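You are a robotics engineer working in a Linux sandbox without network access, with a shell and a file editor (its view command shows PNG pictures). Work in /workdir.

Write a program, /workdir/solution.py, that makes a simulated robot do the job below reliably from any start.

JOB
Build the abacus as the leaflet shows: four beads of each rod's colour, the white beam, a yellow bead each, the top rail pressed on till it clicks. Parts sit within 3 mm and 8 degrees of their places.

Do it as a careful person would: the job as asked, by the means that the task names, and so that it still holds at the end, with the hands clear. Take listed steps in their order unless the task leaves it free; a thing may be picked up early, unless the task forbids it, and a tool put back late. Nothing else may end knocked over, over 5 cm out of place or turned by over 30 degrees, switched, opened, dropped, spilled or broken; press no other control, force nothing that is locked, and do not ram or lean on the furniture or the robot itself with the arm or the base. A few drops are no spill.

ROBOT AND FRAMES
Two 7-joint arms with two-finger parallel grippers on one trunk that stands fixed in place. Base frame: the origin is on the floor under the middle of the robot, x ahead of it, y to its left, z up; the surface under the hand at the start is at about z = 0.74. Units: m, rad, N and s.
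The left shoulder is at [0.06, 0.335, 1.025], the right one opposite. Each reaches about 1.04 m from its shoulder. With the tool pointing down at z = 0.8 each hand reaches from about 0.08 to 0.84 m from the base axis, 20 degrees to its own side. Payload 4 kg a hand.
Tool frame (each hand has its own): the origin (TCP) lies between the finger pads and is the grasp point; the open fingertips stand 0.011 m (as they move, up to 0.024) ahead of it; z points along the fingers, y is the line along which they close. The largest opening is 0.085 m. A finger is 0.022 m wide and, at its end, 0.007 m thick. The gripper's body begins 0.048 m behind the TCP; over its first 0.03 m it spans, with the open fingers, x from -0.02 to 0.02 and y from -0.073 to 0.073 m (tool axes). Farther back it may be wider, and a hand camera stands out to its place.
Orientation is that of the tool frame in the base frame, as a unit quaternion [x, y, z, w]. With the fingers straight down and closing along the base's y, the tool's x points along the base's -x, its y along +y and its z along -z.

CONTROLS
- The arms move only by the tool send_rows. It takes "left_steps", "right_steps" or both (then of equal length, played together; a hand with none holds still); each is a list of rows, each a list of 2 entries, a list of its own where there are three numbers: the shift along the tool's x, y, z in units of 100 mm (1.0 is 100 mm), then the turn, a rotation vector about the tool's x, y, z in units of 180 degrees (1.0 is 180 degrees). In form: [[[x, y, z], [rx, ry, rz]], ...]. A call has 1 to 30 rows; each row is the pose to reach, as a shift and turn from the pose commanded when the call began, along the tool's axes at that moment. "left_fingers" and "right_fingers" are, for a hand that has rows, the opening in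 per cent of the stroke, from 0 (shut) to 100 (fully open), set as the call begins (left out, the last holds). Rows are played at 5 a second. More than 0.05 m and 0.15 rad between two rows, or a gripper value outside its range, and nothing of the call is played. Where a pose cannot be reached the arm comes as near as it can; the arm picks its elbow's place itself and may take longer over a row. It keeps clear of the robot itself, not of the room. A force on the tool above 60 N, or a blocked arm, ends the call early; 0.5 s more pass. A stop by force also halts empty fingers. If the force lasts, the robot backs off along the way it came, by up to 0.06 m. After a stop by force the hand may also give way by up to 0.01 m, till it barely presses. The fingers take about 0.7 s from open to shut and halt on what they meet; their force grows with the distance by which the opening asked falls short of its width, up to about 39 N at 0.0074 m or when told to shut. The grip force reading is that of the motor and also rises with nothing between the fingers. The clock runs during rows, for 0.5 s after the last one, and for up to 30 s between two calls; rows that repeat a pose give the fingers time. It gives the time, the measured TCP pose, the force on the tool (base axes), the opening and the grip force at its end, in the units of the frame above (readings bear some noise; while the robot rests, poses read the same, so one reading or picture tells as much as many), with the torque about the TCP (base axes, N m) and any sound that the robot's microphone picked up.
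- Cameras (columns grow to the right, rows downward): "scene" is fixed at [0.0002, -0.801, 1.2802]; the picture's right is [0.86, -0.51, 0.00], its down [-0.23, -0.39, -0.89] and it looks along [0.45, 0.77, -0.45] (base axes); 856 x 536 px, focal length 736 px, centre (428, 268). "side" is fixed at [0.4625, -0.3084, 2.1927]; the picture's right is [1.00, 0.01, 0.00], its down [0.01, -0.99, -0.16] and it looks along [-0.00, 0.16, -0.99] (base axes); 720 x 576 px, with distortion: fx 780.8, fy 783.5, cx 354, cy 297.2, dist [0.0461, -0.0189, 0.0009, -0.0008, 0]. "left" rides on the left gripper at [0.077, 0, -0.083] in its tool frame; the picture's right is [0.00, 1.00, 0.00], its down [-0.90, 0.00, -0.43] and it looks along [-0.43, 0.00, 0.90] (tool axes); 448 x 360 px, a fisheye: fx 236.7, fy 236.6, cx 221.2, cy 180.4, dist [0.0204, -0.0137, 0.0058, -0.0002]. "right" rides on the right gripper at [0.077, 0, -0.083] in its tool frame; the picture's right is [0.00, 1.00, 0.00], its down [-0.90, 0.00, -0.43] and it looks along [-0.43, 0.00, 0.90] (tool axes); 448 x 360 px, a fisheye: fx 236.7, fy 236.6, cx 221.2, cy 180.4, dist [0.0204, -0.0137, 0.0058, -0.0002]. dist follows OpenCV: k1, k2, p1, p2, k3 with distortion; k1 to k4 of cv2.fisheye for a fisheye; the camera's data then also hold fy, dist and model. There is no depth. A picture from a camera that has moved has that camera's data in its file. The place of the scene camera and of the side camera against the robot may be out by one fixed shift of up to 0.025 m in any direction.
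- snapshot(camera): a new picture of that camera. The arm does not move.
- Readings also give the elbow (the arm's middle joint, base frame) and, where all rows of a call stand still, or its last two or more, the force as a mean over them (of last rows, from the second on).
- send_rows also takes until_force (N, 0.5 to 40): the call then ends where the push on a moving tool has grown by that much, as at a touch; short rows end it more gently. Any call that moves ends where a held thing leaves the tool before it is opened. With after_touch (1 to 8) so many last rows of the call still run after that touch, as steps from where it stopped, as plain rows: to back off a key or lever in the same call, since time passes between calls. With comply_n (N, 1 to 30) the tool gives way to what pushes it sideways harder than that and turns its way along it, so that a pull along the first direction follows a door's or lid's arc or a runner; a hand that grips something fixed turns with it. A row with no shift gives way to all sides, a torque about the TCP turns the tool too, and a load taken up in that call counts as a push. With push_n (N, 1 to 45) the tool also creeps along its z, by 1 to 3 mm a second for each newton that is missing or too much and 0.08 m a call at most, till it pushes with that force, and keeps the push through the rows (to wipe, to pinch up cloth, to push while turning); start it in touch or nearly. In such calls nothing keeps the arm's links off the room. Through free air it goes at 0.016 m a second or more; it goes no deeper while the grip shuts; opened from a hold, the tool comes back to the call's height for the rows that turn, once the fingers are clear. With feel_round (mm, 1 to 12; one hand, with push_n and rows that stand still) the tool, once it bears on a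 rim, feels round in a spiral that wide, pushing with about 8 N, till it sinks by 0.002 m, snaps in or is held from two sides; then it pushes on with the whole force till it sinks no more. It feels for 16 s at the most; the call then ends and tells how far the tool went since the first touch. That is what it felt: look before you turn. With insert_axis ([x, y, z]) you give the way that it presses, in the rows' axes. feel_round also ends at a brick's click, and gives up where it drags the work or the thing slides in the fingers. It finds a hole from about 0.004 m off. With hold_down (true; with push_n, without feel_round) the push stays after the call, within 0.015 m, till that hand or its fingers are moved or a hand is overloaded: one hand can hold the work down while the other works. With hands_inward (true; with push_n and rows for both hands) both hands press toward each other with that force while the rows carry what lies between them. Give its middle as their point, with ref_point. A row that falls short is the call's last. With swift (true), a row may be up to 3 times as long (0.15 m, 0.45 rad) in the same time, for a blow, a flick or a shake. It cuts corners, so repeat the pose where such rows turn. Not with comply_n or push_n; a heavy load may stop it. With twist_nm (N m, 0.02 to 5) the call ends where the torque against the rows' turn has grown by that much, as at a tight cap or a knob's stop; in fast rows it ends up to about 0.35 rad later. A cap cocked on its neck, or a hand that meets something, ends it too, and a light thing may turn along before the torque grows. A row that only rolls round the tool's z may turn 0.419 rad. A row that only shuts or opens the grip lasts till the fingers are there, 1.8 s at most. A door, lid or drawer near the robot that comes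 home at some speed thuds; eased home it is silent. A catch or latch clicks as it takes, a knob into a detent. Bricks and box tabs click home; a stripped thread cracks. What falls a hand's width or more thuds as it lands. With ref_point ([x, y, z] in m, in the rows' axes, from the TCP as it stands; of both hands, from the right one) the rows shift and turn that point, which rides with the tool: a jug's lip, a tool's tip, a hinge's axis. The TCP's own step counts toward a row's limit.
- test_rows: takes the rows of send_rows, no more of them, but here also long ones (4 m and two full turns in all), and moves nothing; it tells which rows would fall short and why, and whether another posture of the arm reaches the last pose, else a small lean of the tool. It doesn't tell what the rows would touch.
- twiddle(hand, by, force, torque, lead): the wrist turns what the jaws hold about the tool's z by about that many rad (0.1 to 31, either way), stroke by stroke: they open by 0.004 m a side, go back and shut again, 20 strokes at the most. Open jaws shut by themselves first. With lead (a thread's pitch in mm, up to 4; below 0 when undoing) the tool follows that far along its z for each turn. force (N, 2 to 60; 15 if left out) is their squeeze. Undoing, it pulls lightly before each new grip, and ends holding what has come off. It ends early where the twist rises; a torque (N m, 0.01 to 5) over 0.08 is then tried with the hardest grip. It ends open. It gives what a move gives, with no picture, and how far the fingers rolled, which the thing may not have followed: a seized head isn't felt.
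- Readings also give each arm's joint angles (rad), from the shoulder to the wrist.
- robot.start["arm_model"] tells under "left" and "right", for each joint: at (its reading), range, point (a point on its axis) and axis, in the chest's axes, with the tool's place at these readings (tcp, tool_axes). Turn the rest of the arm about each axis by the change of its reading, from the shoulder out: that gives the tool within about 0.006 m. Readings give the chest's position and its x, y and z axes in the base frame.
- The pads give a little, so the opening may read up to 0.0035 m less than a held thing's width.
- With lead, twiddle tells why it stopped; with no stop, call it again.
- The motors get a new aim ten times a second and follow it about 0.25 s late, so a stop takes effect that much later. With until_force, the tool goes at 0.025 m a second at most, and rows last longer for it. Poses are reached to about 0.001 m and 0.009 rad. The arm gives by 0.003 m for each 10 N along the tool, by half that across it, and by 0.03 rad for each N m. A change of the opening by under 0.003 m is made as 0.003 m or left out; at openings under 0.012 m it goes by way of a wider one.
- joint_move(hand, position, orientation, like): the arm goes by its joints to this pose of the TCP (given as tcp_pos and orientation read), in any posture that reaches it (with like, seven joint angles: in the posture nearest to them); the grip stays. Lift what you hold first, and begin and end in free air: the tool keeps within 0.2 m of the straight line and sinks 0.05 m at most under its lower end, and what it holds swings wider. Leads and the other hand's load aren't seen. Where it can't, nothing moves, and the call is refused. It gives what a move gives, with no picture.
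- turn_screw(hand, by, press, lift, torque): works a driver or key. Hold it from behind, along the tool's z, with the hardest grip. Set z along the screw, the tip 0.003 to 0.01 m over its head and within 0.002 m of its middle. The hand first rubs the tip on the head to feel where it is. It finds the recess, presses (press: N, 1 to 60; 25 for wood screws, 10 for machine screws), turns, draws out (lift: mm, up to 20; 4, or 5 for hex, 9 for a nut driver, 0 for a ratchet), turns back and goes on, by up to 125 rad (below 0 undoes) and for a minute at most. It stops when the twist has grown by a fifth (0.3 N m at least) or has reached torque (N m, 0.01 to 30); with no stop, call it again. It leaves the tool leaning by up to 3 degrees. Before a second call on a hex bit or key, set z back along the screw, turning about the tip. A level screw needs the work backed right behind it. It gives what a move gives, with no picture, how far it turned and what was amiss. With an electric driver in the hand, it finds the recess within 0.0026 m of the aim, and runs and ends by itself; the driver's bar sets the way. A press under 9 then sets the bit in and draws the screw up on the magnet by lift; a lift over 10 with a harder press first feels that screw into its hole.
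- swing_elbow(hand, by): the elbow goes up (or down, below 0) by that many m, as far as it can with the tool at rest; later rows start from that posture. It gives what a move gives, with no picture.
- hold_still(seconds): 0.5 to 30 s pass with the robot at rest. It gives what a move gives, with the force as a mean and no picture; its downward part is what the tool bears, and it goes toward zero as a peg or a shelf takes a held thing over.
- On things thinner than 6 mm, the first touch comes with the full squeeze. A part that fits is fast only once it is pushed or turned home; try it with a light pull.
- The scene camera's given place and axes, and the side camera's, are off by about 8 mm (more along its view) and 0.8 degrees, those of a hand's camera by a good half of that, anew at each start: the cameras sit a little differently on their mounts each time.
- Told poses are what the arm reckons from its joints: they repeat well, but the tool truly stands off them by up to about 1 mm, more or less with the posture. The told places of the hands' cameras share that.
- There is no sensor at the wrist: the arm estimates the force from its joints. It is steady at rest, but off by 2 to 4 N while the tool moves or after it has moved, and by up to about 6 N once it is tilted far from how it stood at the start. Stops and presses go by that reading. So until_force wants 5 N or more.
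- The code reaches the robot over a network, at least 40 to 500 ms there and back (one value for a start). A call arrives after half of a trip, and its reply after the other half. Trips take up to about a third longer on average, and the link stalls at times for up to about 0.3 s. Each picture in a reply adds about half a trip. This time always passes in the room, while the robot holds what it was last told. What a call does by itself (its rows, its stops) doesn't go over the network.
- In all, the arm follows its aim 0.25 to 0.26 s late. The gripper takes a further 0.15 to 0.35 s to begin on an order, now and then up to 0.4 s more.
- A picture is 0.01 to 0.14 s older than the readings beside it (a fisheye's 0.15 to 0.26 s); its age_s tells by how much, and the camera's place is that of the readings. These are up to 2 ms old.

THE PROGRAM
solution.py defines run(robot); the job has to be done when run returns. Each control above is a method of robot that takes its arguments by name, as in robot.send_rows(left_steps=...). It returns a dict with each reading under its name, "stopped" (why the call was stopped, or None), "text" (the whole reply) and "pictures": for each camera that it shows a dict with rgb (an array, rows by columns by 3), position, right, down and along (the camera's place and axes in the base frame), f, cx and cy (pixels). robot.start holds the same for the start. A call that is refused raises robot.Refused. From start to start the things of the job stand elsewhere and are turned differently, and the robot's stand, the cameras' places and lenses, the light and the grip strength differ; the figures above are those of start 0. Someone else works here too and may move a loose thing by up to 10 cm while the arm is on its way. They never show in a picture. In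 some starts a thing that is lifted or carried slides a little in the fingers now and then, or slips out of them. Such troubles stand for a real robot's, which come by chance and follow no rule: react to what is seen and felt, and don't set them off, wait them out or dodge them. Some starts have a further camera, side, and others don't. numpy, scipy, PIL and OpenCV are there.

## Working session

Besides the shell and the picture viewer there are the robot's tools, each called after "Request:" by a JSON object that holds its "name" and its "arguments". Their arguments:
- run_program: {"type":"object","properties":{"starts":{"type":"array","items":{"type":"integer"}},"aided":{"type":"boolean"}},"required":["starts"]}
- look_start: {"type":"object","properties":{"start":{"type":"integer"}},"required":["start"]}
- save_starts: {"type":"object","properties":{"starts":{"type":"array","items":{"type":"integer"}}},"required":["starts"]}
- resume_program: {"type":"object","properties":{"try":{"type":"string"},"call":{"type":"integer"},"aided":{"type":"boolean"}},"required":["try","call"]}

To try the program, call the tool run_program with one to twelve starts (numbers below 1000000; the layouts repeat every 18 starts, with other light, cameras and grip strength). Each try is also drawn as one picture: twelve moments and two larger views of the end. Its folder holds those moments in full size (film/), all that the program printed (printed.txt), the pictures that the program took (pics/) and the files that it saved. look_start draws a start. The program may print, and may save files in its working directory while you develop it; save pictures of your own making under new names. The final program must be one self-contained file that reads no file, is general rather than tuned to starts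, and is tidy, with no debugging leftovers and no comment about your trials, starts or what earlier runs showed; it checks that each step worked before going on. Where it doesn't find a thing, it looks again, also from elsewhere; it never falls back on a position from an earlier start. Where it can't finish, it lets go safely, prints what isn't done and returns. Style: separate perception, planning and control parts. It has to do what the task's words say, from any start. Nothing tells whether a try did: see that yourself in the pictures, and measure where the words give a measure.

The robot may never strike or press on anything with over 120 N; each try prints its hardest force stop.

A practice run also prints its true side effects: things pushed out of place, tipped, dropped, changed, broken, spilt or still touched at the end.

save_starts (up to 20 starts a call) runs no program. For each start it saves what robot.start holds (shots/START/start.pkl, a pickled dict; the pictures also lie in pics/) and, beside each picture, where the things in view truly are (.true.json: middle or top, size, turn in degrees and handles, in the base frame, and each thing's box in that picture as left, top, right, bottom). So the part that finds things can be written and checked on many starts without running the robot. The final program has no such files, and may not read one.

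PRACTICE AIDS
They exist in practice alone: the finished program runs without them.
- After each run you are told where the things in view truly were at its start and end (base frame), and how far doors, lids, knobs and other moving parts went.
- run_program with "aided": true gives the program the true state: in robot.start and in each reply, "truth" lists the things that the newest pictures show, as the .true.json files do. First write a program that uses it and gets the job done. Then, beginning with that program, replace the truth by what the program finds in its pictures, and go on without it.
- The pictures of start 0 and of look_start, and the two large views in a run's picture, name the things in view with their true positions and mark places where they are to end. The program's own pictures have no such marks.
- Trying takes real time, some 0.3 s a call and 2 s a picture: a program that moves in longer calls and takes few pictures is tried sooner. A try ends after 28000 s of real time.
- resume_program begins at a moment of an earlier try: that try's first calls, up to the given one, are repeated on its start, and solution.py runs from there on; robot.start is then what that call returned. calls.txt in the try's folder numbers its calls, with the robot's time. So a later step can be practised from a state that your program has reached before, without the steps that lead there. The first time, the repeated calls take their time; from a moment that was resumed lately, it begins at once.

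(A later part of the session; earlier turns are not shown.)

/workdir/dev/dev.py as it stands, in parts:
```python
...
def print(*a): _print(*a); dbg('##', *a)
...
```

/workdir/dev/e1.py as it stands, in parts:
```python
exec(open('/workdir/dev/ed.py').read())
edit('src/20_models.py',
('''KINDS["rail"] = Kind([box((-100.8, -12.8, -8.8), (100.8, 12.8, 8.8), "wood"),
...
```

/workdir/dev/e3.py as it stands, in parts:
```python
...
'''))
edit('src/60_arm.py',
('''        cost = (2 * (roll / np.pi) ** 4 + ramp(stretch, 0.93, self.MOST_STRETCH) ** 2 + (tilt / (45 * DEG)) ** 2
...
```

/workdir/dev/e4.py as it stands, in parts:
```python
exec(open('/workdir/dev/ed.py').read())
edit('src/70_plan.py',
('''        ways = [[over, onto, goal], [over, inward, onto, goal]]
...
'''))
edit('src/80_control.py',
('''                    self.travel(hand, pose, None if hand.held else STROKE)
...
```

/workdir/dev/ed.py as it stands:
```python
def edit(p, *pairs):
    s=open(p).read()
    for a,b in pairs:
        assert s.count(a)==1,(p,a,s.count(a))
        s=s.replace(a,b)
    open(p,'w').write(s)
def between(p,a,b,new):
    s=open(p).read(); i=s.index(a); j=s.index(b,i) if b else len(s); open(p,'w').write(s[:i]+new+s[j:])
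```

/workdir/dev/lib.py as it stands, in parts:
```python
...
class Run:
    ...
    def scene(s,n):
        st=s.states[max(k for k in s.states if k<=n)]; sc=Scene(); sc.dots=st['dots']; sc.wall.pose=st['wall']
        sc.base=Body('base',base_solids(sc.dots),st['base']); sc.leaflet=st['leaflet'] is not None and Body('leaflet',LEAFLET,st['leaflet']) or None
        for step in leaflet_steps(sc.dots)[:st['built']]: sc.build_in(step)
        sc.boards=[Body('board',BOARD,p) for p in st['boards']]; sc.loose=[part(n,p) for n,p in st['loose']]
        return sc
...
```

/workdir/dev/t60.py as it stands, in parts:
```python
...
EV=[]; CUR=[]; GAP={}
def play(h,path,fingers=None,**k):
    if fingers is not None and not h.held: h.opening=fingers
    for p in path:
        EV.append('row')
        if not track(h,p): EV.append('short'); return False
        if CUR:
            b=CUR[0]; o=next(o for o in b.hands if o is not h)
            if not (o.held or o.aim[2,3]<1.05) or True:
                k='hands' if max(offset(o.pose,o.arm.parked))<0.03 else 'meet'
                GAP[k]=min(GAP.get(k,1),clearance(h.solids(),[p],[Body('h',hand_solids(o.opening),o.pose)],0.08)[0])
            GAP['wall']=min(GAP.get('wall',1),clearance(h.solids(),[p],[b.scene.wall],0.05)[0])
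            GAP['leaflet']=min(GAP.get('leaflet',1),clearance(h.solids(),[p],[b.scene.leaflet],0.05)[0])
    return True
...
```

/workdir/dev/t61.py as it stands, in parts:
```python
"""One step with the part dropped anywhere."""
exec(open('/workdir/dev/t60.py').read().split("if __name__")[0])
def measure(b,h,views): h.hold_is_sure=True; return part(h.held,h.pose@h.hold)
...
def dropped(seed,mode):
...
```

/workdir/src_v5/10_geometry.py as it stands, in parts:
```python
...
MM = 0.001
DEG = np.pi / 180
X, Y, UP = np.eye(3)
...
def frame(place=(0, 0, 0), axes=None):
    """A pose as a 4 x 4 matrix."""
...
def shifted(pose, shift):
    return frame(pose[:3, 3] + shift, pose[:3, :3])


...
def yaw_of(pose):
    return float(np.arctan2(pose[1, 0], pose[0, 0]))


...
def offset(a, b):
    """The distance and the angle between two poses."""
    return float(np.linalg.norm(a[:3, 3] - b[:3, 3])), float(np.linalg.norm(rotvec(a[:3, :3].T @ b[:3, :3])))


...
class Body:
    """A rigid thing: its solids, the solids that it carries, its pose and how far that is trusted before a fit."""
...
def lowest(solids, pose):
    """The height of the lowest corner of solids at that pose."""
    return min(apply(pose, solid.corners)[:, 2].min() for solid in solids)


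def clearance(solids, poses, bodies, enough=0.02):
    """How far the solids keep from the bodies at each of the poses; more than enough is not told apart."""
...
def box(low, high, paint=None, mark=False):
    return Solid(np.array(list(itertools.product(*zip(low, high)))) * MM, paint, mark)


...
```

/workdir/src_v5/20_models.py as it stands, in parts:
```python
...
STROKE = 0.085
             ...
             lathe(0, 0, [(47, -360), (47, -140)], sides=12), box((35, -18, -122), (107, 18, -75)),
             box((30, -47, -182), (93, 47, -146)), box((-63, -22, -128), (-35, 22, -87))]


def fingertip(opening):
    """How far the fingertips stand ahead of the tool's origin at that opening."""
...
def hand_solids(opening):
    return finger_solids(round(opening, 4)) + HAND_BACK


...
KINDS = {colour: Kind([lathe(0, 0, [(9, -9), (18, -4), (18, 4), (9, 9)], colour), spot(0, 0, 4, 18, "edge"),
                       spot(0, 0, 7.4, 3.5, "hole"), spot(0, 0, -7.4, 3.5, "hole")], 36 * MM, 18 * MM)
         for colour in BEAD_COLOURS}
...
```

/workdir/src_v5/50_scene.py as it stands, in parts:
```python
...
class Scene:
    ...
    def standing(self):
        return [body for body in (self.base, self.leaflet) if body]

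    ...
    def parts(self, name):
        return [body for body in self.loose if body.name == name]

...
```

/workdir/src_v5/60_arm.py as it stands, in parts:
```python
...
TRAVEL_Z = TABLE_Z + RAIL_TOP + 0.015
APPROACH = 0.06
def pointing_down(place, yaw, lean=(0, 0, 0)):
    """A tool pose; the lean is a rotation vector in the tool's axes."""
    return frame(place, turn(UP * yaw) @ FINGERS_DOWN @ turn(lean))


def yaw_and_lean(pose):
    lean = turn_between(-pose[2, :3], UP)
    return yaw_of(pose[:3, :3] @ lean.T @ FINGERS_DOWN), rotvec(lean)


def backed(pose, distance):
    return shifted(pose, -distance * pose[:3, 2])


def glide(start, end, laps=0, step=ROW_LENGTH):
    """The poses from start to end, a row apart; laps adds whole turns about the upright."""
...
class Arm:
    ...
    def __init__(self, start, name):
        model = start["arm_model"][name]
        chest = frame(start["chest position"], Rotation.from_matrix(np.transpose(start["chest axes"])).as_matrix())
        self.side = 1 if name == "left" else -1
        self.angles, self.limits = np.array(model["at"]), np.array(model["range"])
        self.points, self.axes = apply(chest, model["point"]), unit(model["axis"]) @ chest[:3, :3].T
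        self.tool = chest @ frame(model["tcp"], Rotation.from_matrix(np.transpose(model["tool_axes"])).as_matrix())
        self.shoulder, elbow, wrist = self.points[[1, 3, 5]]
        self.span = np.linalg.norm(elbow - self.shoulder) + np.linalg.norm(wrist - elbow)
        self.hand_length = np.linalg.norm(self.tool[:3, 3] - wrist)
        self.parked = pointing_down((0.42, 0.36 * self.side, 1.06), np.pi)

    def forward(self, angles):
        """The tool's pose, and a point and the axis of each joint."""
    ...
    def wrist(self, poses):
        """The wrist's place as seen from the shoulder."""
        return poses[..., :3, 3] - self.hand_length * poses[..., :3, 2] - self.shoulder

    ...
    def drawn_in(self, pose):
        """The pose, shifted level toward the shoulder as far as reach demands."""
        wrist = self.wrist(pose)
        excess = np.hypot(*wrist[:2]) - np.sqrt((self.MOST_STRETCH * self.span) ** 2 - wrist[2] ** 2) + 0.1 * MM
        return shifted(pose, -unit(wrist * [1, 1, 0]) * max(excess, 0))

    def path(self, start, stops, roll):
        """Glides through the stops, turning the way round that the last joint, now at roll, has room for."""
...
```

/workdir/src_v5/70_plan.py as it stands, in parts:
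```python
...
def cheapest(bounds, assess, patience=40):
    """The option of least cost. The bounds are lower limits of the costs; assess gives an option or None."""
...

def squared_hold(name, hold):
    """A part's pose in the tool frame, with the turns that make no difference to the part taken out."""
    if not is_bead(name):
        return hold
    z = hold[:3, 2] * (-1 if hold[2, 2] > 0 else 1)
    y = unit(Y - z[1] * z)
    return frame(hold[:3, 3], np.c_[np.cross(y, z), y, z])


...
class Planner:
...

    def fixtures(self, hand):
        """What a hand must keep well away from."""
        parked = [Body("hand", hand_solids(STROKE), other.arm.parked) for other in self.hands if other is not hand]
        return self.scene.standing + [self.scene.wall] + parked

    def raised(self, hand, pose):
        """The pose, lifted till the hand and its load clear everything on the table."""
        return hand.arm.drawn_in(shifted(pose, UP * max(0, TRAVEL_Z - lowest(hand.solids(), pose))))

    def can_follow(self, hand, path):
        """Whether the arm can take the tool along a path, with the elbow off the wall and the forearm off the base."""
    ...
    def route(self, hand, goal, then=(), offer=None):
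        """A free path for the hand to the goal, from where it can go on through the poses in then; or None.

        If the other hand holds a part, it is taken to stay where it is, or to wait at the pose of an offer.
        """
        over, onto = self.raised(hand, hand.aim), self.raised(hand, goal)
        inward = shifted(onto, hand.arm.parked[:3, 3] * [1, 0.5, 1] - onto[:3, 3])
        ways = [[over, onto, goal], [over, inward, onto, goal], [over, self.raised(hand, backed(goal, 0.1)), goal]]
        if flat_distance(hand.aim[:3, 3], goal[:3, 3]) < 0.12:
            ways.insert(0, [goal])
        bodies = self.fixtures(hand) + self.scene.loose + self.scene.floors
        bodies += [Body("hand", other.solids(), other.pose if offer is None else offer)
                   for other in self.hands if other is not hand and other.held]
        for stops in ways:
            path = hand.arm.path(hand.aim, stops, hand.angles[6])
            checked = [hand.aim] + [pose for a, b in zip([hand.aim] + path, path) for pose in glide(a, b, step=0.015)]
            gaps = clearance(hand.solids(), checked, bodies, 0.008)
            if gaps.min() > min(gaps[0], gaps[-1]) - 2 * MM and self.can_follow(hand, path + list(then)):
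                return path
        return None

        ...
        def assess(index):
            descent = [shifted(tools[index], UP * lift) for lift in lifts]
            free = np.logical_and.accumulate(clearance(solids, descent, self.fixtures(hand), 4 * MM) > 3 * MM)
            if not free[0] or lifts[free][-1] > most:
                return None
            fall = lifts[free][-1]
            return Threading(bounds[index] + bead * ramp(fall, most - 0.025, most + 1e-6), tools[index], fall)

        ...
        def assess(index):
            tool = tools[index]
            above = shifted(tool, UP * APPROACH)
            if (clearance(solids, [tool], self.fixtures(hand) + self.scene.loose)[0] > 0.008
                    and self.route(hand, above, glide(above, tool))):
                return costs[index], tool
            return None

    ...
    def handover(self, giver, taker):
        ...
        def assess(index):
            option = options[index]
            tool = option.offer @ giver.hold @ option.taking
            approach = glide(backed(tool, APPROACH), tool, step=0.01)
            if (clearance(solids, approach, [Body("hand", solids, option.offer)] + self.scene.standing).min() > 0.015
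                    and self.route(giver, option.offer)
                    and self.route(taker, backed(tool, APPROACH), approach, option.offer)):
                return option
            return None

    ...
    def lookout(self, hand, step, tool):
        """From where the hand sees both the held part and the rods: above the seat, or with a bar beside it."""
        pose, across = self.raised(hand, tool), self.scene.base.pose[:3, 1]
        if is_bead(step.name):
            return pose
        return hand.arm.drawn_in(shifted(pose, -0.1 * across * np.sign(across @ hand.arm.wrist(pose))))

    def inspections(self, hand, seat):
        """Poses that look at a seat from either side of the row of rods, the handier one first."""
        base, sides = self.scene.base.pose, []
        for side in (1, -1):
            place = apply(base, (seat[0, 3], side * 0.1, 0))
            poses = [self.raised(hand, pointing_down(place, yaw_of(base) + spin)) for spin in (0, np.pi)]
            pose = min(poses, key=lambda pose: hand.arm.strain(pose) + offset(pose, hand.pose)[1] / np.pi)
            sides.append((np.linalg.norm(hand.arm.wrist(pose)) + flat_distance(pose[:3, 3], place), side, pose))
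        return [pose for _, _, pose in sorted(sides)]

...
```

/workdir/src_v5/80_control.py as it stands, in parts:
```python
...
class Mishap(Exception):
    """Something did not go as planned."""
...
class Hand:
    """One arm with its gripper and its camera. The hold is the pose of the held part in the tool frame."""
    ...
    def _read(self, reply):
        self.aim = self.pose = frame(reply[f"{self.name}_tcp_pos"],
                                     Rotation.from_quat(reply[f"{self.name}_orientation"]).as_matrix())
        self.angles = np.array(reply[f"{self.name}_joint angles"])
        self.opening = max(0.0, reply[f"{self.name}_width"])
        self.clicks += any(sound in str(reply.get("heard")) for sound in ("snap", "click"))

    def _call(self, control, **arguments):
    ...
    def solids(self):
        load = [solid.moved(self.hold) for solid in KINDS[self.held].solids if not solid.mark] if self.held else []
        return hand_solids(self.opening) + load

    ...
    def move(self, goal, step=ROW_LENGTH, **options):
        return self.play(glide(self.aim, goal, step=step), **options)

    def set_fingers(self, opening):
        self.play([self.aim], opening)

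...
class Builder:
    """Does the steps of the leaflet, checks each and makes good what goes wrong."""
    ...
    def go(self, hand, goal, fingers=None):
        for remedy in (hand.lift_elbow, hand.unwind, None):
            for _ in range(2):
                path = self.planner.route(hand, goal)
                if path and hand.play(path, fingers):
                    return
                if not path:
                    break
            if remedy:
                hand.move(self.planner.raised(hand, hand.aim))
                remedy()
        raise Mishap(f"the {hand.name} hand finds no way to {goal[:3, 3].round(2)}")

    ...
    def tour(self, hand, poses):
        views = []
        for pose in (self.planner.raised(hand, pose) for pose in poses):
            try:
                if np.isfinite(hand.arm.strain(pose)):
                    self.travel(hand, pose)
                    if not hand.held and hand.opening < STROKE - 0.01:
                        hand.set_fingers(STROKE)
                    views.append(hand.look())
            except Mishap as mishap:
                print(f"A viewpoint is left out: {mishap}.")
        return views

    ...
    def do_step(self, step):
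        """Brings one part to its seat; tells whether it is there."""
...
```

```bash
cd /workdir && python - <<'E'
import sys; sys.path.insert(0,'dev'); from ed import *
edit('src/20_models.py',("""             box((30, -47, -182), (93, 47, -146)), box((-63, -22, -128), (-35, 22, -87))]
""","""             box((30, -47, -182), (93, 47, -146)), box((-63, -22, -128), (-35, 22, -87))]
# What a parked arm takes up, with a margin and down to the table.
PARKING_SPACE = [box((-520, -113, -490), (147, 113, 320))]
"""))
edit('src/70_plan.py',
("""        self.parked = pointing_down((0.42, 0.36 * self.side, 1.06), np.pi)
""","""        self.parked = pointing_down((0.42, 0.36 * self.side, 1.06), np.pi)
        self.open_air = np.array([0.42, 0.18 * self.side, 1.06])
"""),
("""        parked = [Body("hand", hand_solids(STROKE), other.arm.parked) for other in self.hands if other is not hand]
""","""        parked = [Body("arm", PARKING_SPACE, other.arm.parked) for other in self.hands if other is not hand]
"""),
('''        """The pose, lifted till the hand and its load clear everything on the table."""
        return hand.arm.drawn_in(shifted(pose, UP * max(0, TRAVEL_Z - lowest(hand.solids(), pose))))
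''','''        """The pose, lifted till the hand and its load clear the abacus."""
        return hand.arm.drawn_in(shifted(pose, UP * max(0, TRAVEL_Z - lowest(hand.solids(), pose))))

    def vantage(self, hand, pose):
        """The pose, raised, and drawn toward open air till it is clear of all that is taller than the abacus."""
        pose = self.raised(hand, pose)
        inward = (hand.arm.open_air - pose[:3, 3]) * [1, 1, 0]
        poses = [shifted(pose, inward * share) for share in np.linspace(0, 1, 41)]
        tall = [body for body in self.fixtures(hand) if body is not self.scene.base]
        return poses[clearance(hand.solids(), poses, tall).argmax()]
'''),
("""        inward = shifted(onto, hand.arm.parked[:3, 3] * [1, 0.5, 1] - onto[:3, 3])
""","""        inward = frame(hand.arm.open_air, onto[:3, :3])
"""),
("""            gaps = clearance(hand.solids(), checked, bodies, 0.008)
            if gaps.min() > min(gaps[0], gaps[-1]) - 2 * MM and self.can_follow(hand, path + list(then)):
                return path
""","""            if passes(solids, checked, bodies) and self.can_follow(hand, path + list(then)):
                return path
"""),
("""        bodies = self.fixtures(hand) + self.scene.loose + self.scene.floors
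""","""        solids, bodies = hand.solids(), self.fixtures(hand) + self.scene.loose + self.scene.floors
"""),
('''def squared_hold(name, hold):''','''def passes(solids, path, bodies):
    """Whether the solids keep off each body along the path, or at least come no nearer to it than at the ends."""
    gaps = (clearance(solids, path, [body], 0.008) for body in bodies)
    return all(gap.min() > min(gap[0], gap[-1]) - 2 * MM for gap in gaps)


def squared_hold(name, hold):'''),
("""            if (clearance(solids, approach, [Body("hand", solids, option.offer)] + self.scene.standing).min() > 0.015
                    and self.route(giver, option.offer)
""","""            if (clearance(solids, approach, [Body("hand", solids, option.offer)] + self.scene.standing).min() > 0.015
                    and clearance(solids, approach, self.fixtures(taker)).min() > 0
                    and clearance(giver.solids(), [option.offer], self.fixtures(giver))[0] > 0
                    and self.route(giver, option.offer)
"""),
("""        return hand.arm.drawn_in(shifted(pose, -0.1 * across * np.sign(across @ hand.arm.wrist(pose))))
""","""        return self.vantage(hand, shifted(pose, -0.1 * across * np.sign(across @ hand.arm.wrist(pose))))
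"""),
("poses = [self.raised(hand, pointing_down(place, yaw_of(base) + spin)) for spin in (0, np.pi)]","poses = [self.vantage(hand, pointing_down(place, yaw_of(base) + spin)) for spin in (0, np.pi)]"),
)
edit('src/80_control.py',
("""        self.opening = max(0.0, reply[f"{self.name}_width"])
""","""        self.opening = max(0.0, reply[f"{self.name}_width"])
        self.force = np.linalg.norm(reply[f"{self.name}_force"])
"""),
('''    def set_fingers(self, opening):''','''    def cross(self, path, fingers):
        """Plays a path that ought to be free; backs off along it if the hand meets something."""
        way = [self.aim] + path
        arrived = self.play(path, fingers)
        if self.force > 12:
            here = int(np.argmin([sum(offset(self.pose, pose)) for pose in way]))
            self.move(way[max(0, here - 2)])
            raise Mishap(f"the {self.name} hand met something on its way")
        return arrived

    def set_fingers(self, opening):'''),
("if path and hand.play(path, fingers):","if path and hand.cross(path, fingers):"),
("for pose in (self.planner.raised(hand, pose) for pose in poses):","for pose in (self.planner.vantage(hand, pose) for pose in poses):"),
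)
edit('dev/t60.py',("    if fingers is not None and not h.held: h.opening=fingers\n","    if fingers is not None and not h.held: h.opening=fingers\n    h.force=0\n"))
E
grep -c OK dev/old_*.txt; grep FAIL dev/old_*.txt | cut -c1-250; pgrep -af t61; python - <<'E'
import pickle
s=pickle.load(open('/workdir/shots/0/start.pkl','rb')); print([k for k in s if 'force' in k])
E
```

```text
dev/old_bar.txt:60
dev/old_bead.txt:100
dev/old_near.txt:21
['left_force', 'left_grasp_force', 'right_force', 'right_grasp_force']Traceback (most recent call last):
  File "<stdin>", line 7, in <module>
  File "/workdir/dev/ed.py", line 4, in edit
    assert s.count(a)==1,(p,a,s.count(a))
           ^^^^^^^^^^^^^
AssertionError: ('src/70_plan.py', '        self.parked = pointing_down((0.42, 0.36 * self.side, 1.06), np.pi)\n', 0)
```

```bash
cd /workdir && python - <<'E'
import sys; sys.path.insert(0,'dev'); from ed import *
edit('src/60_arm.py',
("""        self.parked = pointing_down((0.42, 0.36 * self.side, 1.06), np.pi)
""","""        self.parked = pointing_down((0.42, 0.36 * self.side, 1.06), np.pi)
        self.open_air = np.array([0.42, 0.18 * self.side, 1.06])
"""))
edit('src/70_plan.py',
("""        parked = [Body("hand", hand_solids(STROKE), other.arm.parked) for other in self.hands if other is not hand]
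""","""        parked = [Body("arm", PARKING_SPACE, other.arm.parked) for other in self.hands if other is not hand]
"""),
('''        """The pose, lifted till the hand and its load clear everything on the table."""
        return hand.arm.drawn_in(shifted(pose, UP * max(0, TRAVEL_Z - lowest(hand.solids(), pose))))
''','''        """The pose, lifted till the hand and its load clear the abacus."""
        return hand.arm.drawn_in(shifted(pose, UP * max(0, TRAVEL_Z - lowest(hand.solids(), pose))))

    def vantage(self, hand, pose):
        """The pose, raised, and drawn toward open air till it is clear of all that is taller than the abacus."""
        pose = self.raised(hand, pose)
        inward = (hand.arm.open_air - pose[:3, 3]) * [1, 1, 0]
        poses = [shifted(pose, inward * share) for share in np.linspace(0, 1, 41)]
        tall = [body for body in self.fixtures(hand) if body is not self.scene.base]
        return poses[clearance(hand.solids(), poses, tall).argmax()]
'''),
("""        inward = shifted(onto, hand.arm.parked[:3, 3] * [1, 0.5, 1] - onto[:3, 3])
""","""        inward = frame(hand.arm.open_air, onto[:3, :3])
"""),
("""            gaps = clearance(hand.solids(), checked, bodies, 0.008)
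            if gaps.min() > min(gaps[0], gaps[-1]) - 2 * MM and self.can_follow(hand, path + list(then)):
                return path
""","""            if passes(solids, checked, bodies) and self.can_follow(hand, path + list(then)):
                return path
"""),
("""        bodies = self.fixtures(hand) + self.scene.loose + self.scene.floors
""","""        solids, bodies = hand.solids(), self.fixtures(hand) + self.scene.loose + self.scene.floors
"""),
('''def squared_hold(name, hold):''','''def passes(solids, path, bodies):
    """Whether the solids keep off each body along the path, or at least come no nearer to it than at the ends."""
    gaps = (clearance(solids, path, [body], 0.008) for body in bodies)
    return all(gap.min() > min(gap[0], gap[-1]) - 2 * MM for gap in gaps)


def squared_hold(name, hold):'''),
("""            if (clearance(solids, approach, [Body("hand", solids, option.offer)] + self.scene.standing).min() > 0.015
                    and self.route(giver, option.offer)
""","""            if (clearance(solids, approach, [Body("hand", solids, option.offer)] + self.scene.standing).min() > 0.015
                    and clearance(solids, approach, self.fixtures(taker)).min() > 0
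                    and clearance(giver.solids(), [option.offer], self.fixtures(giver))[0] > 0
                    and self.route(giver, option.offer)
"""),
("""        return hand.arm.drawn_in(shifted(pose, -0.1 * across * np.sign(across @ hand.arm.wrist(pose))))
""","""        return self.vantage(hand, shifted(pose, -0.1 * across * np.sign(across @ hand.arm.wrist(pose))))
"""),
("poses = [self.raised(hand, pointing_down(place, yaw_of(base) + spin)) for spin in (0, np.pi)]","poses = [self.vantage(hand, pointing_down(place, yaw_of(base) + spin)) for spin in (0, np.pi)]"),
)
edit('src/80_control.py',
("""        self.opening = max(0.0, reply[f"{self.name}_width"])
""","""        self.opening = max(0.0, reply[f"{self.name}_width"])
        self.force = np.linalg.norm(reply[f"{self.name}_force"])
"""),
('''    def set_fingers(self, opening):''','''    def cross(self, path, fingers):
        """Plays a path that ought to be free; backs off along it if the hand meets something."""
        way = [self.aim] + path
        arrived = self.play(path, fingers)
        if self.force > 12:
            here = int(np.argmin([sum(offset(self.pose, pose)) for pose in way]))
            self.move(way[max(0, here - 2)])
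            raise Mishap(f"the {self.name} hand met something on its way")
        return arrived

    def set_fingers(self, opening):'''),
("if path and hand.play(path, fingers):","if path and hand.cross(path, fingers):"),
("for pose in (self.planner.raised(hand, pose) for pose in poses):","for pose in (self.planner.vantage(hand, pose) for pose in poses):"),
)
E
export OMP_NUM_THREADS=1 OPENBLAS_NUM_THREADS=1
timeout 560 python dev/t61.py 'range(60)' bar > dev/new_bar.txt 2>&1; cut -c1-260 dev/new_bar.txt | grep -E "handover|FAIL|Error|Trace"
```

```text
0 OK rail at [ 0.81 -0.15] rel [-0.03 -0.25] yaw 78 side 3 gap 135 35 3s {'rail:6': 1, 'handover': 1}  {'hands': 80, 'wall': 50, 'leaflet': 41, 'meet': 28}
2 OK rail at [ 0.72 -0.23] rel [0.18 0.15] yaw 87 side 3 gap 67 124 3s {'rail:6': 1, 'handover': 1}  {'hands': 80, 'wall': 50, 'leaflet': 50, 'meet': 20}
5 OK rail at [ 0.69 -0.09] rel [ 0.17 -0.01] yaw -145 side 2 gap 39 35 4s {'rail:5': 1, 'handover': 2}  {'hands': 74, 'wall': 50, 'leaflet': 41, 'meet': 19}
8 OK rail at [ 0.75 -0.23] rel [ 0.16 -0.13] yaw 152 side 2 gap 72 38 3s {'handover': 2}  {'hands': 80, 'wall': 50, 'leaflet': 33, 'meet': 20}
9 OK rail at [ 0.77 -0.09] rel [ 0.15 -0.06] yaw -113 side 2 gap 31 8 5s {'rail:5': 1, 'handover': 2, 'regrip rail 80': 1}  {'hands': 76, 'wall': 50, 'leaflet': 14, 'meet': 19}
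10 OK rail at [ 0.65 -0.07] rel [-0.04  0.13] yaw 2 side 2 gap 44 70 6s {'handover': 2, 'regrip rail 82': 1}  {'hands': 80, 'wall': 50, 'leaflet': 50, 'meet': 20}
12 OK rail at [ 0.65 -0.13] rel [-0.04 -0.1 ] yaw 86 side 2 gap 3 131 3s {'short': 1, 'handover': 2}  {'hands': 28, 'wall': 50, 'leaflet': 50, 'meet': 20}
15 OK rail at [ 0.73 -0.07] rel [-0.12  0.07] yaw 28 side 1 gap 23 39 2s {'rail:7': 1, 'handover': 1}  {'hands': 79, 'wall': 50, 'leaflet': 45, 'meet': 27}
16 OK beam at [ 0.62 -0.08] rel [0.07 0.11] yaw -174 side 1 gap 15 95 3s {'handover': 1}  {'hands': 80, 'wall': 50, 'leaflet': 50, 'meet': 22}
18 OK beam at [ 0.74 -0.21] rel [-0.12 -0.15] yaw -69 side 3 gap 20 117 4s {'short': 1, 'handover': 1, 'regrip beam 49': 1}  {'hands': 80, 'wall': 50, 'leaflet': 50, 'meet': 22}
22 OK rail at [ 0.72 -0.23] rel [ 0.02 -0.17] yaw 171 side 1 gap 76 2 5s {'rail:5': 1, 'handover': 1, 'regrip rail 73': 1}  {'hands': 80, 'wall': 50, 'leaflet': 10, 'meet': 20}
23 OK rail at [ 0.58 -0.16] rel [ 0.08 -0.19] yaw 154 side 2 gap 109 86 3s {'short': 1, 'handover': 2}  {'hands': 34, 'wall': 50, 'leaflet': 50, 'meet': 20}
24 OK beam at [ 0.6  -0.21] rel [-0.15  0.12] yaw -48 side 3 gap 69 104 3s {'short': 1, 'handover': 1}  {'hands': 80, 'wall': 50, 'leaflet': 50, 'meet': 22}
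26 OK beam at [ 0.62 -0.2 ] rel [-0.17 -0.07] yaw -142 side 3 gap 40 150 5s {'handover': 1, 'regrip beam 48': 1}  {'hands': 80, 'wall': 50, 'leaflet': 50, 'meet': 22}
27 OK rail at [0.66 0.1 ] rel [-0.04 -0.05] yaw -176 side 3 gap 2 11 5s {'drag': 1, 'rail:6': 1, 'handover': 1} {'it lay where no hand could grip it.': 1} {'hands': 80, 'wall': 50, 'leaflet': 50, 'meet': 20}
28 OK beam at [ 0.65 -0.07] rel [-0.15  0.02] yaw 2 side 3 gap 7 75 3s {'beam:7': 1, 'beam:6': 1, 'handover': 1}  {'hands': 80, 'wall': 50, 'leaflet': 50, 'meet': 20}
34 OK rail at [ 0.54 -0.16] rel [-0.05  0.1 ] yaw -37 side 2 gap 39 128 4s {'short': 1, 'handover': 2}  {'hands': 31, 'wall': 50, 'leaflet': 50, 'meet': 20}
35 OK rail at [ 0.53 -0.14] rel [ 0.03 -0.06] yaw -12 side 3 gap 4 118 5s {'drag': 1, 'rail:5': 1, 'short': 1, 'handover': 1} {'it lay where no hand could grip it.': 1} {'hands': 80, 'wall': 50, 'leaflet': 50, 'meet': 20}
36 OK beam at [ 0.62 -0.21] rel [-0.01 -0.19] yaw 86 side 1 gap 49 123 2s {'handover': 1}  {'hands': 80, 'wall': 50, 'leaflet': 50, 'meet': 22}
39 OK beam at [ 0.72 -0.13] rel [0.1  0.16] yaw -28 side 3 gap 23 52 2s {'handover': 1}  {'hands': 80, 'wall': 50, 'leaflet': 50, 'meet': 9}
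43 OK rail at [ 0.73 -0.19] rel [-0.18 -0.11] yaw -94 side 1 gap 70 69 4s {'rail:6': 1, 'handover': 1}  {'hands': 80, 'wall': 50, 'leaflet': 50, 'meet': 20}
44 OK rail at [ 0.73 -0.19] rel [ 0.02 -0.19] yaw -149 side 1 gap 124 1 3s {'rail:6': 1, 'handover': 1}  {'hands': 80, 'wall': 50, 'leaflet': 9, 'meet': 20}
47 OK beam at [ 0.63 -0.13] rel [0.12 0.04] yaw 32 side 3 gap 4 49 3s {'beam:7': 1, 'handover': 1}  {'hands': 80, 'wall': 50, 'leaflet': 38, 'meet': 34}
54 OK rail at [ 0.59 -0.09] rel [-0.01 -0.09] yaw -100 side 1 gap 7 132 3s {'rail:5': 1, 'handover': 1}  {'hands': 80, 'wall': 50, 'leaflet': 50, 'meet': 20}
55 OK rail at [ 0.69 -0.2 ] rel [-0.22 -0.11] yaw -63 side 2 gap 33 167 5s {'short': 1, 'handover': 2, 'regrip rail 61': 1}  {'hands': 34, 'wall': 50, 'leaflet': 50, 'meet': 20}
56 OK rail at [ 0.63 -0.12] rel [-0.03 -0.13] yaw -1 side 3 gap 12 38 3s {'rail:6': 1, 'handover': 1}  {'hands': 80, 'wall': 50, 'leaflet': 45, 'meet': 20}
59 OK beam at [ 0.62 -0.1 ] rel [-0.04  0.09] yaw 1 side 1 gap 37 108 2s {'beam:5': 1, 'handover': 1}  {'hands': 80, 'wall': 50, 'leaflet': 50, 'meet': 25}
```

```bash
cd /workdir && cat > dev/t91.py <<'E'
exec(open('/workdir/dev/t61.py').read().split("if __name__=='__main__':\n  _print")[0])
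import traceback
_p=Hand.play
def pl(h,path,fingers=None,**k):
    g=GAP.get('hands',1); r=_p(h,path,fingers,**k)
    if not r or GAP.get('hands',1)<min(g,0.05): print('  ',h.name,'ok' if r else 'SHORT',[f.name for f in traceback.extract_stack()[-6:-1]],path[-1][:3,3],np.round(np.hstack(yaw_and_lean(path[-1]))/DEG),h.pose[:3,3],h.angles,round(GAP.get('hands',1),3))
    return r
Hand.play=pl
for seed in eval(sys.argv[1]):
    b,body,step=dropped(seed,sys.argv[2]); EV.clear()
    Builder.is_seated=lambda b,h,s:not b.scene.parts(s.name) or len(b.scene.parts(s.name))<sum(x.name==s.name for x in b.steps)
    print(seed,b.do_step(step))
E
python dev/t91.py '(12,18,23,24,34,35,55)' bar; cut -c1-260 dev/old_near.txt | grep -E "FAIL"; wc -l dev/old_near.txt
```

```text
   right SHORT ['do_step', 'deliver', 'ho', 'hand_over', 'move'] [ 0.57 -0.23  1.01] [ 40. -45.   0.   0.] [ 0.55 -0.22  0.99] [ 0.    0.91  0.23  0.91 -0.69  1.95 -2.3 ] 0.08
   left ok ['deliver', 'ho', 'hand_over', 'go', 'cross'] [ 0.46 -0.14  0.97] [40. 45.  0.  0.] [ 0.46 -0.14  0.97] [ 0.81  0.43 -0.07  1.92  0.96  0.02  0.64] 0.028
12 True
   right SHORT ['do_step', 'deliver', 'ho', 'hand_over', 'move'] [ 0.57 -0.23  1.01] [ 40. -45.   0.   0.] [ 0.55 -0.22  0.99] [ 0.02  0.91  0.28  0.91 -0.72  1.96 -2.28] 0.08
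18 True
   right SHORT ['do_step', 'deliver', 'ho', 'hand_over', 'move'] [ 0.57 -0.23  1.01] [ 40. -45.   0.   0.] [ 0.55 -0.22  0.99] [ 0.03  0.91  0.3   0.91 -0.73  1.97 -2.28] 0.08
   left ok ['deliver', 'ho', 'hand_over', 'go', 'cross'] [ 0.46 -0.14  0.97] [40. 45.  0.  0.] [ 0.46 -0.14  0.97] [ 0.8   0.43 -0.08  1.92  1.    0.03  0.59] 0.034
23 True
   right SHORT ['do_step', 'deliver', 'ho', 'hand_over', 'move'] [ 0.57 -0.23  1.01] [ 40. -45.   0.   0.] [ 0.55 -0.22  0.99] [ 0.02  0.91  0.29  0.91 -0.72  1.96 -2.28] 0.08
24 True
   right SHORT ['do_step', 'deliver', 'ho', 'hand_over', 'move'] [ 0.57 -0.23  1.01] [ 40. -45.   0.   0.] [ 0.55 -0.22  0.99] [ 0.03  0.91  0.3   0.91 -0.73  1.97 -2.28] 0.08
   left ok ['deliver', 'ho', 'hand_over', 'go', 'cross'] [ 0.46 -0.14  0.97] [40. 45.  0.  0.] [ 0.46 -0.14  0.97] [ 0.79  0.43 -0.09  1.92  1.09  0.03  0.51] 0.031
34 True
top rail: it lay where no hand could grip it.
   right SHORT ['do_step', 'deliver', 'ho', 'hand_over', 'move'] [ 0.57 -0.23  1.01] [ 40. -45.   0.   0.] [ 0.55 -0.22  0.99] [ 0.05  0.91  0.35  0.92 -0.76  1.98 -2.26] 0.08
35 True
   right SHORT ['do_step', 'deliver', 'ho', 'hand_over', 'move'] [ 0.57 -0.23  1.01] [ 40. -45.   0.   0.] [ 0.55 -0.22  0.99] [ 0.03  0.91  0.31  0.91 -0.74  1.97 -2.27] 0.08
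   left ok ['deliver', 'ho', 'hand_over', 'go', 'cross'] [ 0.46 -0.14  0.97] [40. 45.  0.  0.] [ 0.46 -0.14  0.97] [ 0.8   0.43 -0.08  1.92  1.    0.03  0.59] 0.034
55 True
21 FAIL rail at [0.62 0.12] rel [0.   0.06] yaw -30 side 2 gap 1 55 147s {'drag': 1, 'rail:10': 1} {'it lay where no hand could grip it.': 1, 'the hands find no way to turn it over.': 25, 'there is no free spot to lay it on.': 4} {'hands': 5, 'wall': 50, 'leaf
40 dev/old_near.txt
```

```bash
cd /workdir && python - <<'E'
import sys; sys.path.insert(0,'dev'); from ed import *
between('src/70_plan.py','''        def assess(index):
            option = options[index]
''','''        return cheapest([option.cost for option in options], assess)''','''        def assess(index):
            option = options[index]
            bar, retreat = option.offer @ giver.hold, glide(option.offer, backed(option.offer, APPROACH))
            approach = glide(backed(bar @ option.taking, APPROACH), bar @ option.taking, step=0.01)
            if (clearance(solids, approach, [Body("hand", solids, option.offer)] + self.scene.standing).min() > 0.015
                    and all(clearance(solids, poses, self.fixtures(hand)).min() > 0
                            and clearance(KINDS[name].solids[:1], [bar], self.fixtures(hand))[0] > 0
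                            for hand, poses in ((giver, [option.offer] + retreat), (taker, approach)))
                    and self.route(giver, option.offer, retreat)
                    and self.route(taker, backed(approach[-1], APPROACH), approach, option.offer)):
                return option
            return None

''')
E
export OMP_NUM_THREADS=1 OPENBLAS_NUM_THREADS=1
(timeout 560 python dev/t61.py 'range(40)' near > dev/new_near.txt 2>&1 &) ; timeout 560 python dev/t61.py 'range(60)' bar > dev/new_bar.txt 2>&1; cut -c1-260 dev/new_bar.txt | grep -E "handover|FAIL|Error|Trace"
```

```text
0 OK rail at [ 0.81 -0.15] rel [-0.03 -0.25] yaw 78 side 3 gap 135 35 3s {'rail:6': 1, 'handover': 1}  {'hands': 80, 'wall': 50, 'leaflet': 41, 'meet': 28}
2 OK rail at [ 0.72 -0.23] rel [0.18 0.15] yaw 87 side 3 gap 67 124 3s {'rail:6': 1, 'handover': 1}  {'hands': 80, 'wall': 50, 'leaflet': 50, 'meet': 20}
5 OK rail at [ 0.69 -0.09] rel [ 0.17 -0.01] yaw -145 side 2 gap 39 35 4s {'rail:5': 1, 'handover': 2}  {'hands': 80, 'wall': 50, 'leaflet': 41, 'meet': 19}
8 OK rail at [ 0.75 -0.23] rel [ 0.16 -0.13] yaw 152 side 2 gap 72 38 3s {'handover': 2}  {'hands': 80, 'wall': 50, 'leaflet': 33, 'meet': 20}
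9 OK rail at [ 0.77 -0.09] rel [ 0.15 -0.06] yaw -113 side 2 gap 31 8 5s {'rail:5': 1, 'handover': 2, 'regrip rail 80': 1}  {'hands': 80, 'wall': 50, 'leaflet': 14, 'meet': 19}
10 OK rail at [ 0.65 -0.07] rel [-0.04  0.13] yaw 2 side 2 gap 44 70 6s {'handover': 2, 'regrip rail 82': 1}  {'hands': 80, 'wall': 50, 'leaflet': 50, 'meet': 20}
12 OK rail at [ 0.65 -0.13] rel [-0.04 -0.1 ] yaw 86 side 2 gap 3 131 4s {'handover': 2}  {'hands': 80, 'wall': 50, 'leaflet': 50, 'meet': 20}
15 OK rail at [ 0.73 -0.07] rel [-0.12  0.07] yaw 28 side 1 gap 23 39 2s {'rail:7': 1, 'handover': 1}  {'hands': 80, 'wall': 50, 'leaflet': 45, 'meet': 27}
16 OK beam at [ 0.62 -0.08] rel [0.07 0.11] yaw -174 side 1 gap 15 95 3s {'handover': 1}  {'hands': 80, 'wall': 50, 'leaflet': 50, 'meet': 22}
18 OK beam at [ 0.74 -0.21] rel [-0.12 -0.15] yaw -69 side 3 gap 20 117 4s {'handover': 1, 'regrip beam 78': 1}  {'hands': 80, 'wall': 50, 'leaflet': 50, 'meet': 9}
22 OK rail at [ 0.72 -0.23] rel [ 0.02 -0.17] yaw 171 side 1 gap 76 2 4s {'rail:5': 1, 'handover': 1, 'regrip rail 73': 1}  {'hands': 80, 'wall': 50, 'leaflet': 10, 'meet': 20}
23 OK rail at [ 0.58 -0.16] rel [ 0.08 -0.19] yaw 154 side 2 gap 109 86 4s {'handover': 2}  {'hands': 80, 'wall': 50, 'leaflet': 50, 'meet': 20}
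24 OK beam at [ 0.6  -0.21] rel [-0.15  0.12] yaw -48 side 3 gap 69 104 2s {'handover': 1}  {'hands': 80, 'wall': 50, 'leaflet': 50, 'meet': 9}
26 OK beam at [ 0.62 -0.2 ] rel [-0.17 -0.07] yaw -142 side 3 gap 40 150 5s {'handover': 1, 'regrip beam 48': 1}  {'hands': 80, 'wall': 50, 'leaflet': 50, 'meet': 22}
27 OK rail at [0.66 0.1 ] rel [-0.04 -0.05] yaw -176 side 3 gap 2 11 5s {'drag': 1, 'rail:6': 1, 'handover': 1} {'it lay where no hand could grip it.': 1} {'hands': 80, 'wall': 50, 'leaflet': 50, 'meet': 20}
28 OK beam at [ 0.65 -0.07] rel [-0.15  0.02] yaw 2 side 3 gap 7 75 3s {'beam:7': 1, 'beam:6': 1, 'handover': 1}  {'hands': 80, 'wall': 50, 'leaflet': 50, 'meet': 20}
34 OK rail at [ 0.54 -0.16] rel [-0.05  0.1 ] yaw -37 side 2 gap 39 128 4s {'handover': 2}  {'hands': 58, 'wall': 50, 'leaflet': 50, 'meet': 7}
35 OK rail at [ 0.53 -0.14] rel [ 0.03 -0.06] yaw -12 side 3 gap 4 118 5s {'drag': 1, 'rail:5': 1, 'handover': 1} {'it lay where no hand could grip it.': 1} {'hands': 80, 'wall': 50, 'leaflet': 50, 'meet': 20}
36 OK beam at [ 0.62 -0.21] rel [-0.01 -0.19] yaw 86 side 1 gap 49 123 2s {'handover': 1}  {'hands': 80, 'wall': 50, 'leaflet': 50, 'meet': 22}
39 OK beam at [ 0.72 -0.13] rel [0.1  0.16] yaw -28 side 3 gap 23 52 2s {'handover': 1}  {'hands': 80, 'wall': 50, 'leaflet': 50, 'meet': 9}
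43 OK rail at [ 0.73 -0.19] rel [-0.18 -0.11] yaw -94 side 1 gap 70 69 3s {'rail:6': 1, 'handover': 1}  {'hands': 80, 'wall': 50, 'leaflet': 50, 'meet': 20}
44 OK rail at [ 0.73 -0.19] rel [ 0.02 -0.19] yaw -149 side 1 gap 124 1 3s {'rail:6': 1, 'handover': 1}  {'hands': 80, 'wall': 50, 'leaflet': 9, 'meet': 20}
47 OK beam at [ 0.63 -0.13] rel [0.12 0.04] yaw 32 side 3 gap 4 49 3s {'beam:7': 1, 'beam:5': 1, 'handover': 1}  {'hands': 80, 'wall': 50, 'leaflet': 38, 'meet': 41}
54 OK rail at [ 0.59 -0.09] rel [-0.01 -0.09] yaw -100 side 1 gap 7 132 4s {'rail:5': 1, 'handover': 1}  {'hands': 80, 'wall': 50, 'leaflet': 50, 'meet': 20}
55 OK rail at [ 0.69 -0.2 ] rel [-0.22 -0.11] yaw -63 side 2 gap 33 167 6s {'handover': 2, 'regrip rail 82': 1}  {'hands': 80, 'wall': 50, 'leaflet': 50, 'meet': 20}
56 OK rail at [ 0.63 -0.12] rel [-0.03 -0.13] yaw -1 side 3 gap 12 38 3s {'rail:6': 1, 'handover': 1}  {'hands': 80, 'wall': 50, 'leaflet': 45, 'meet': 20}
59 OK beam at [ 0.62 -0.1 ] rel [-0.04  0.09] yaw 1 side 1 gap 37 108 3s {'beam:5': 1, 'handover': 1}  {'hands': 80, 'wall': 50, 'leaflet': 50, 'meet': 25}
```

```bash
cd /workdir && sleep 120; grep -E "FAIL" dev/new_near.txt | cut -c1-330; wc -l dev/new_near.txt; python - <<'E'
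import sys; sys.path.insert(0,'dev'); from ed import *
between('src/70_plan.py','''    def fixtures(self, hand):''','''    def raised(self, hand, pose):''','''    def tall_things(self, hand):
        """What a hand cannot pass over."""
        parked = [Body("arm", PARKING_SPACE, other.arm.parked) for other in self.hands if other is not hand]
        return self.scene.standing[1:] + [self.scene.wall] + parked

    def fixtures(self, hand):
        """What a hand must keep well away from."""
        return self.scene.standing[:1] + self.tall_things(hand)

''')
edit('src/70_plan.py',
("""        tall = [body for body in self.fixtures(hand) if body is not self.scene.base]
        return poses[clearance(hand.solids(), poses, tall).argmax()]
""","""        return poses[clearance(hand.solids(), poses, self.tall_things(hand)).argmax()]
"""),
("till it is clear of all that is taller than the abacus.","till it is clear of all tall things."),
("""        solids, bodies = hand.solids(), self.fixtures(hand) + self.scene.loose + self.scene.floors
        bodies += [Body("hand", other.solids(), other.pose if offer is None else offer)
                   for other in self.hands if other is not hand and other.held]
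""","""        solids, low = hand.solids(), self.scene.standing[:1] + self.scene.loose + self.scene.floors
        tall = self.tall_things(hand) + [Body("hand", other.solids(), other.pose if offer is None else offer)
                                         for other in self.hands if other is not hand and other.held]
"""),
("""            if passes(solids, checked, bodies) and self.can_follow(hand, path + list(then)):
""","""            if (passes(solids, checked, low, 0.008) and passes(solids, checked, tall, 0.02)
                    and self.can_follow(hand, path + list(then))):
"""),
('''def passes(solids, path, bodies):
    """Whether the solids keep off each body along the path, or at least come no nearer to it than at the ends."""
    gaps = (clearance(solids, path, [body], 0.008) for body in bodies)
''','''def passes(solids, path, bodies, berth):
    """Whether the solids give each body that berth along the path, or come no nearer to it than at the ends."""
    gaps = (clearance(solids, path, [body], berth) for body in bodies)
'''))
E
export OMP_NUM_THREADS=1 OPENBLAS_NUM_THREADS=1
timeout 400 python dev/t61.py 'range(60)' bar > dev/new_bar.txt 2>&1; cut -c1-260 dev/new_bar.txt | grep -E "handover|FAIL|Error|Trace"
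```

```text
40 dev/new_near.txt
0 OK rail at [ 0.81 -0.15] rel [-0.03 -0.25] yaw 78 side 3 gap 135 35 3s {'rail:6': 1, 'handover': 1}  {'hands': 80, 'wall': 50, 'leaflet': 41, 'meet': 28}
2 OK rail at [ 0.72 -0.23] rel [0.18 0.15] yaw 87 side 3 gap 67 124 3s {'rail:6': 1, 'handover': 1}  {'hands': 80, 'wall': 50, 'leaflet': 50, 'meet': 20}
5 OK rail at [ 0.69 -0.09] rel [ 0.17 -0.01] yaw -145 side 2 gap 39 35 4s {'rail:5': 1, 'handover': 2}  {'hands': 80, 'wall': 50, 'leaflet': 41, 'meet': 19}
8 OK rail at [ 0.75 -0.23] rel [ 0.16 -0.13] yaw 152 side 2 gap 72 38 3s {'handover': 2}  {'hands': 80, 'wall': 50, 'leaflet': 33, 'meet': 20}
9 OK rail at [ 0.77 -0.09] rel [ 0.15 -0.06] yaw -113 side 2 gap 31 8 5s {'rail:5': 1, 'handover': 2, 'regrip rail 80': 1}  {'hands': 80, 'wall': 50, 'leaflet': 14, 'meet': 19}
10 OK rail at [ 0.65 -0.07] rel [-0.04  0.13] yaw 2 side 2 gap 44 70 6s {'handover': 2, 'regrip rail 82': 1}  {'hands': 80, 'wall': 50, 'leaflet': 50, 'meet': 20}
12 OK rail at [ 0.65 -0.13] rel [-0.04 -0.1 ] yaw 86 side 2 gap 3 131 4s {'handover': 2}  {'hands': 80, 'wall': 50, 'leaflet': 50, 'meet': 20}
15 OK rail at [ 0.73 -0.07] rel [-0.12  0.07] yaw 28 side 1 gap 23 39 2s {'rail:7': 1, 'handover': 1}  {'hands': 80, 'wall': 50, 'leaflet': 45, 'meet': 27}
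16 OK beam at [ 0.62 -0.08] rel [0.07 0.11] yaw -174 side 1 gap 15 95 3s {'handover': 1}  {'hands': 80, 'wall': 50, 'leaflet': 50, 'meet': 22}
18 OK beam at [ 0.74 -0.21] rel [-0.12 -0.15] yaw -69 side 3 gap 20 117 4s {'handover': 1, 'regrip beam 46': 1}  {'hands': 80, 'wall': 50, 'leaflet': 50, 'meet': 22}
22 OK rail at [ 0.72 -0.23] rel [ 0.02 -0.17] yaw 171 side 1 gap 76 2 5s {'rail:5': 1, 'handover': 1, 'regrip rail 73': 1}  {'hands': 80, 'wall': 50, 'leaflet': 10, 'meet': 20}
23 OK rail at [ 0.58 -0.16] rel [ 0.08 -0.19] yaw 154 side 2 gap 109 86 3s {'handover': 2}  {'hands': 80, 'wall': 50, 'leaflet': 50, 'meet': 20}
24 OK beam at [ 0.6  -0.21] rel [-0.15  0.12] yaw -48 side 3 gap 69 104 2s {'handover': 1}  {'hands': 80, 'wall': 50, 'leaflet': 50, 'meet': 22}
26 OK beam at [ 0.62 -0.2 ] rel [-0.17 -0.07] yaw -142 side 3 gap 40 150 4s {'handover': 1, 'regrip beam 48': 1}  {'hands': 80, 'wall': 50, 'leaflet': 50, 'meet': 22}
27 OK rail at [0.66 0.1 ] rel [-0.04 -0.05] yaw -176 side 3 gap 2 11 4s {'drag': 1, 'rail:6': 1, 'handover': 1} {'it lay where no hand could grip it.': 1} {'hands': 80, 'wall': 50, 'leaflet': 50, 'meet': 20}
28 OK beam at [ 0.65 -0.07] rel [-0.15  0.02] yaw 2 side 3 gap 7 75 3s {'beam:7': 1, 'beam:6': 1, 'handover': 1}  {'hands': 80, 'wall': 50, 'leaflet': 50, 'meet': 20}
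34 OK rail at [ 0.54 -0.16] rel [-0.05  0.1 ] yaw -37 side 2 gap 39 128 4s {'handover': 2}  {'hands': 58, 'wall': 50, 'leaflet': 50, 'meet': 20}
35 OK rail at [ 0.53 -0.14] rel [ 0.03 -0.06] yaw -12 side 3 gap 4 118 5s {'drag': 1, 'rail:5': 1, 'handover': 1} {'it lay where no hand could grip it.': 1} {'hands': 80, 'wall': 50, 'leaflet': 50, 'meet': 20}
36 OK beam at [ 0.62 -0.21] rel [-0.01 -0.19] yaw 86 side 1 gap 49 123 2s {'handover': 1}  {'hands': 80, 'wall': 50, 'leaflet': 50, 'meet': 22}
39 OK beam at [ 0.72 -0.13] rel [0.1  0.16] yaw -28 side 3 gap 23 52 2s {'handover': 1}  {'hands': 80, 'wall': 50, 'leaflet': 50, 'meet': 22}
43 OK rail at [ 0.73 -0.19] rel [-0.18 -0.11] yaw -94 side 1 gap 70 69 3s {'rail:6': 1, 'handover': 1}  {'hands': 80, 'wall': 50, 'leaflet': 50, 'meet': 20}
44 OK rail at [ 0.73 -0.19] rel [ 0.02 -0.19] yaw -149 side 1 gap 124 1 3s {'rail:6': 1, 'handover': 1}  {'hands': 80, 'wall': 50, 'leaflet': 9, 'meet': 20}
47 OK beam at [ 0.63 -0.13] rel [0.12 0.04] yaw 32 side 3 gap 4 49 3s {'beam:7': 1, 'beam:5': 1, 'handover': 1}  {'hands': 80, 'wall': 50, 'leaflet': 38, 'meet': 41}
54 OK rail at [ 0.59 -0.09] rel [-0.01 -0.09] yaw -100 side 1 gap 7 132 3s {'rail:5': 1, 'handover': 1}  {'hands': 80, 'wall': 50, 'leaflet': 50, 'meet': 20}
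55 OK rail at [ 0.69 -0.2 ] rel [-0.22 -0.11] yaw -63 side 2 gap 33 167 5s {'handover': 2, 'regrip rail 82': 1}  {'hands': 80, 'wall': 50, 'leaflet': 50, 'meet': 20}
56 OK rail at [ 0.63 -0.12] rel [-0.03 -0.13] yaw -1 side 3 gap 12 38 3s {'rail:6': 1, 'handover': 1}  {'hands': 80, 'wall': 50, 'leaflet': 45, 'meet': 20}
59 OK beam at [ 0.62 -0.1 ] rel [-0.04  0.09] yaw 1 side 1 gap 37 108 2s {'beam:5': 1, 'handover': 1}  {'hands': 80, 'wall': 50, 'leaflet': 50, 'meet': 25}
```

```bash
cd /workdir && python - <<'E'
import cv2,numpy as np
a=cv2.imread('runs/029_start71/pics/000_side.png'); b=cv2.imread('runs/029_start71/film/01_37s.png')
print(a.shape,b.shape)
h=576; b=cv2.resize(b,(int(b.shape[1]*h/b.shape[0]),h)); cv2.imwrite('dev/a.png',np.hstack([a,b]))
E
```

```text
(576, 720, 3) (400, 640, 3)
```

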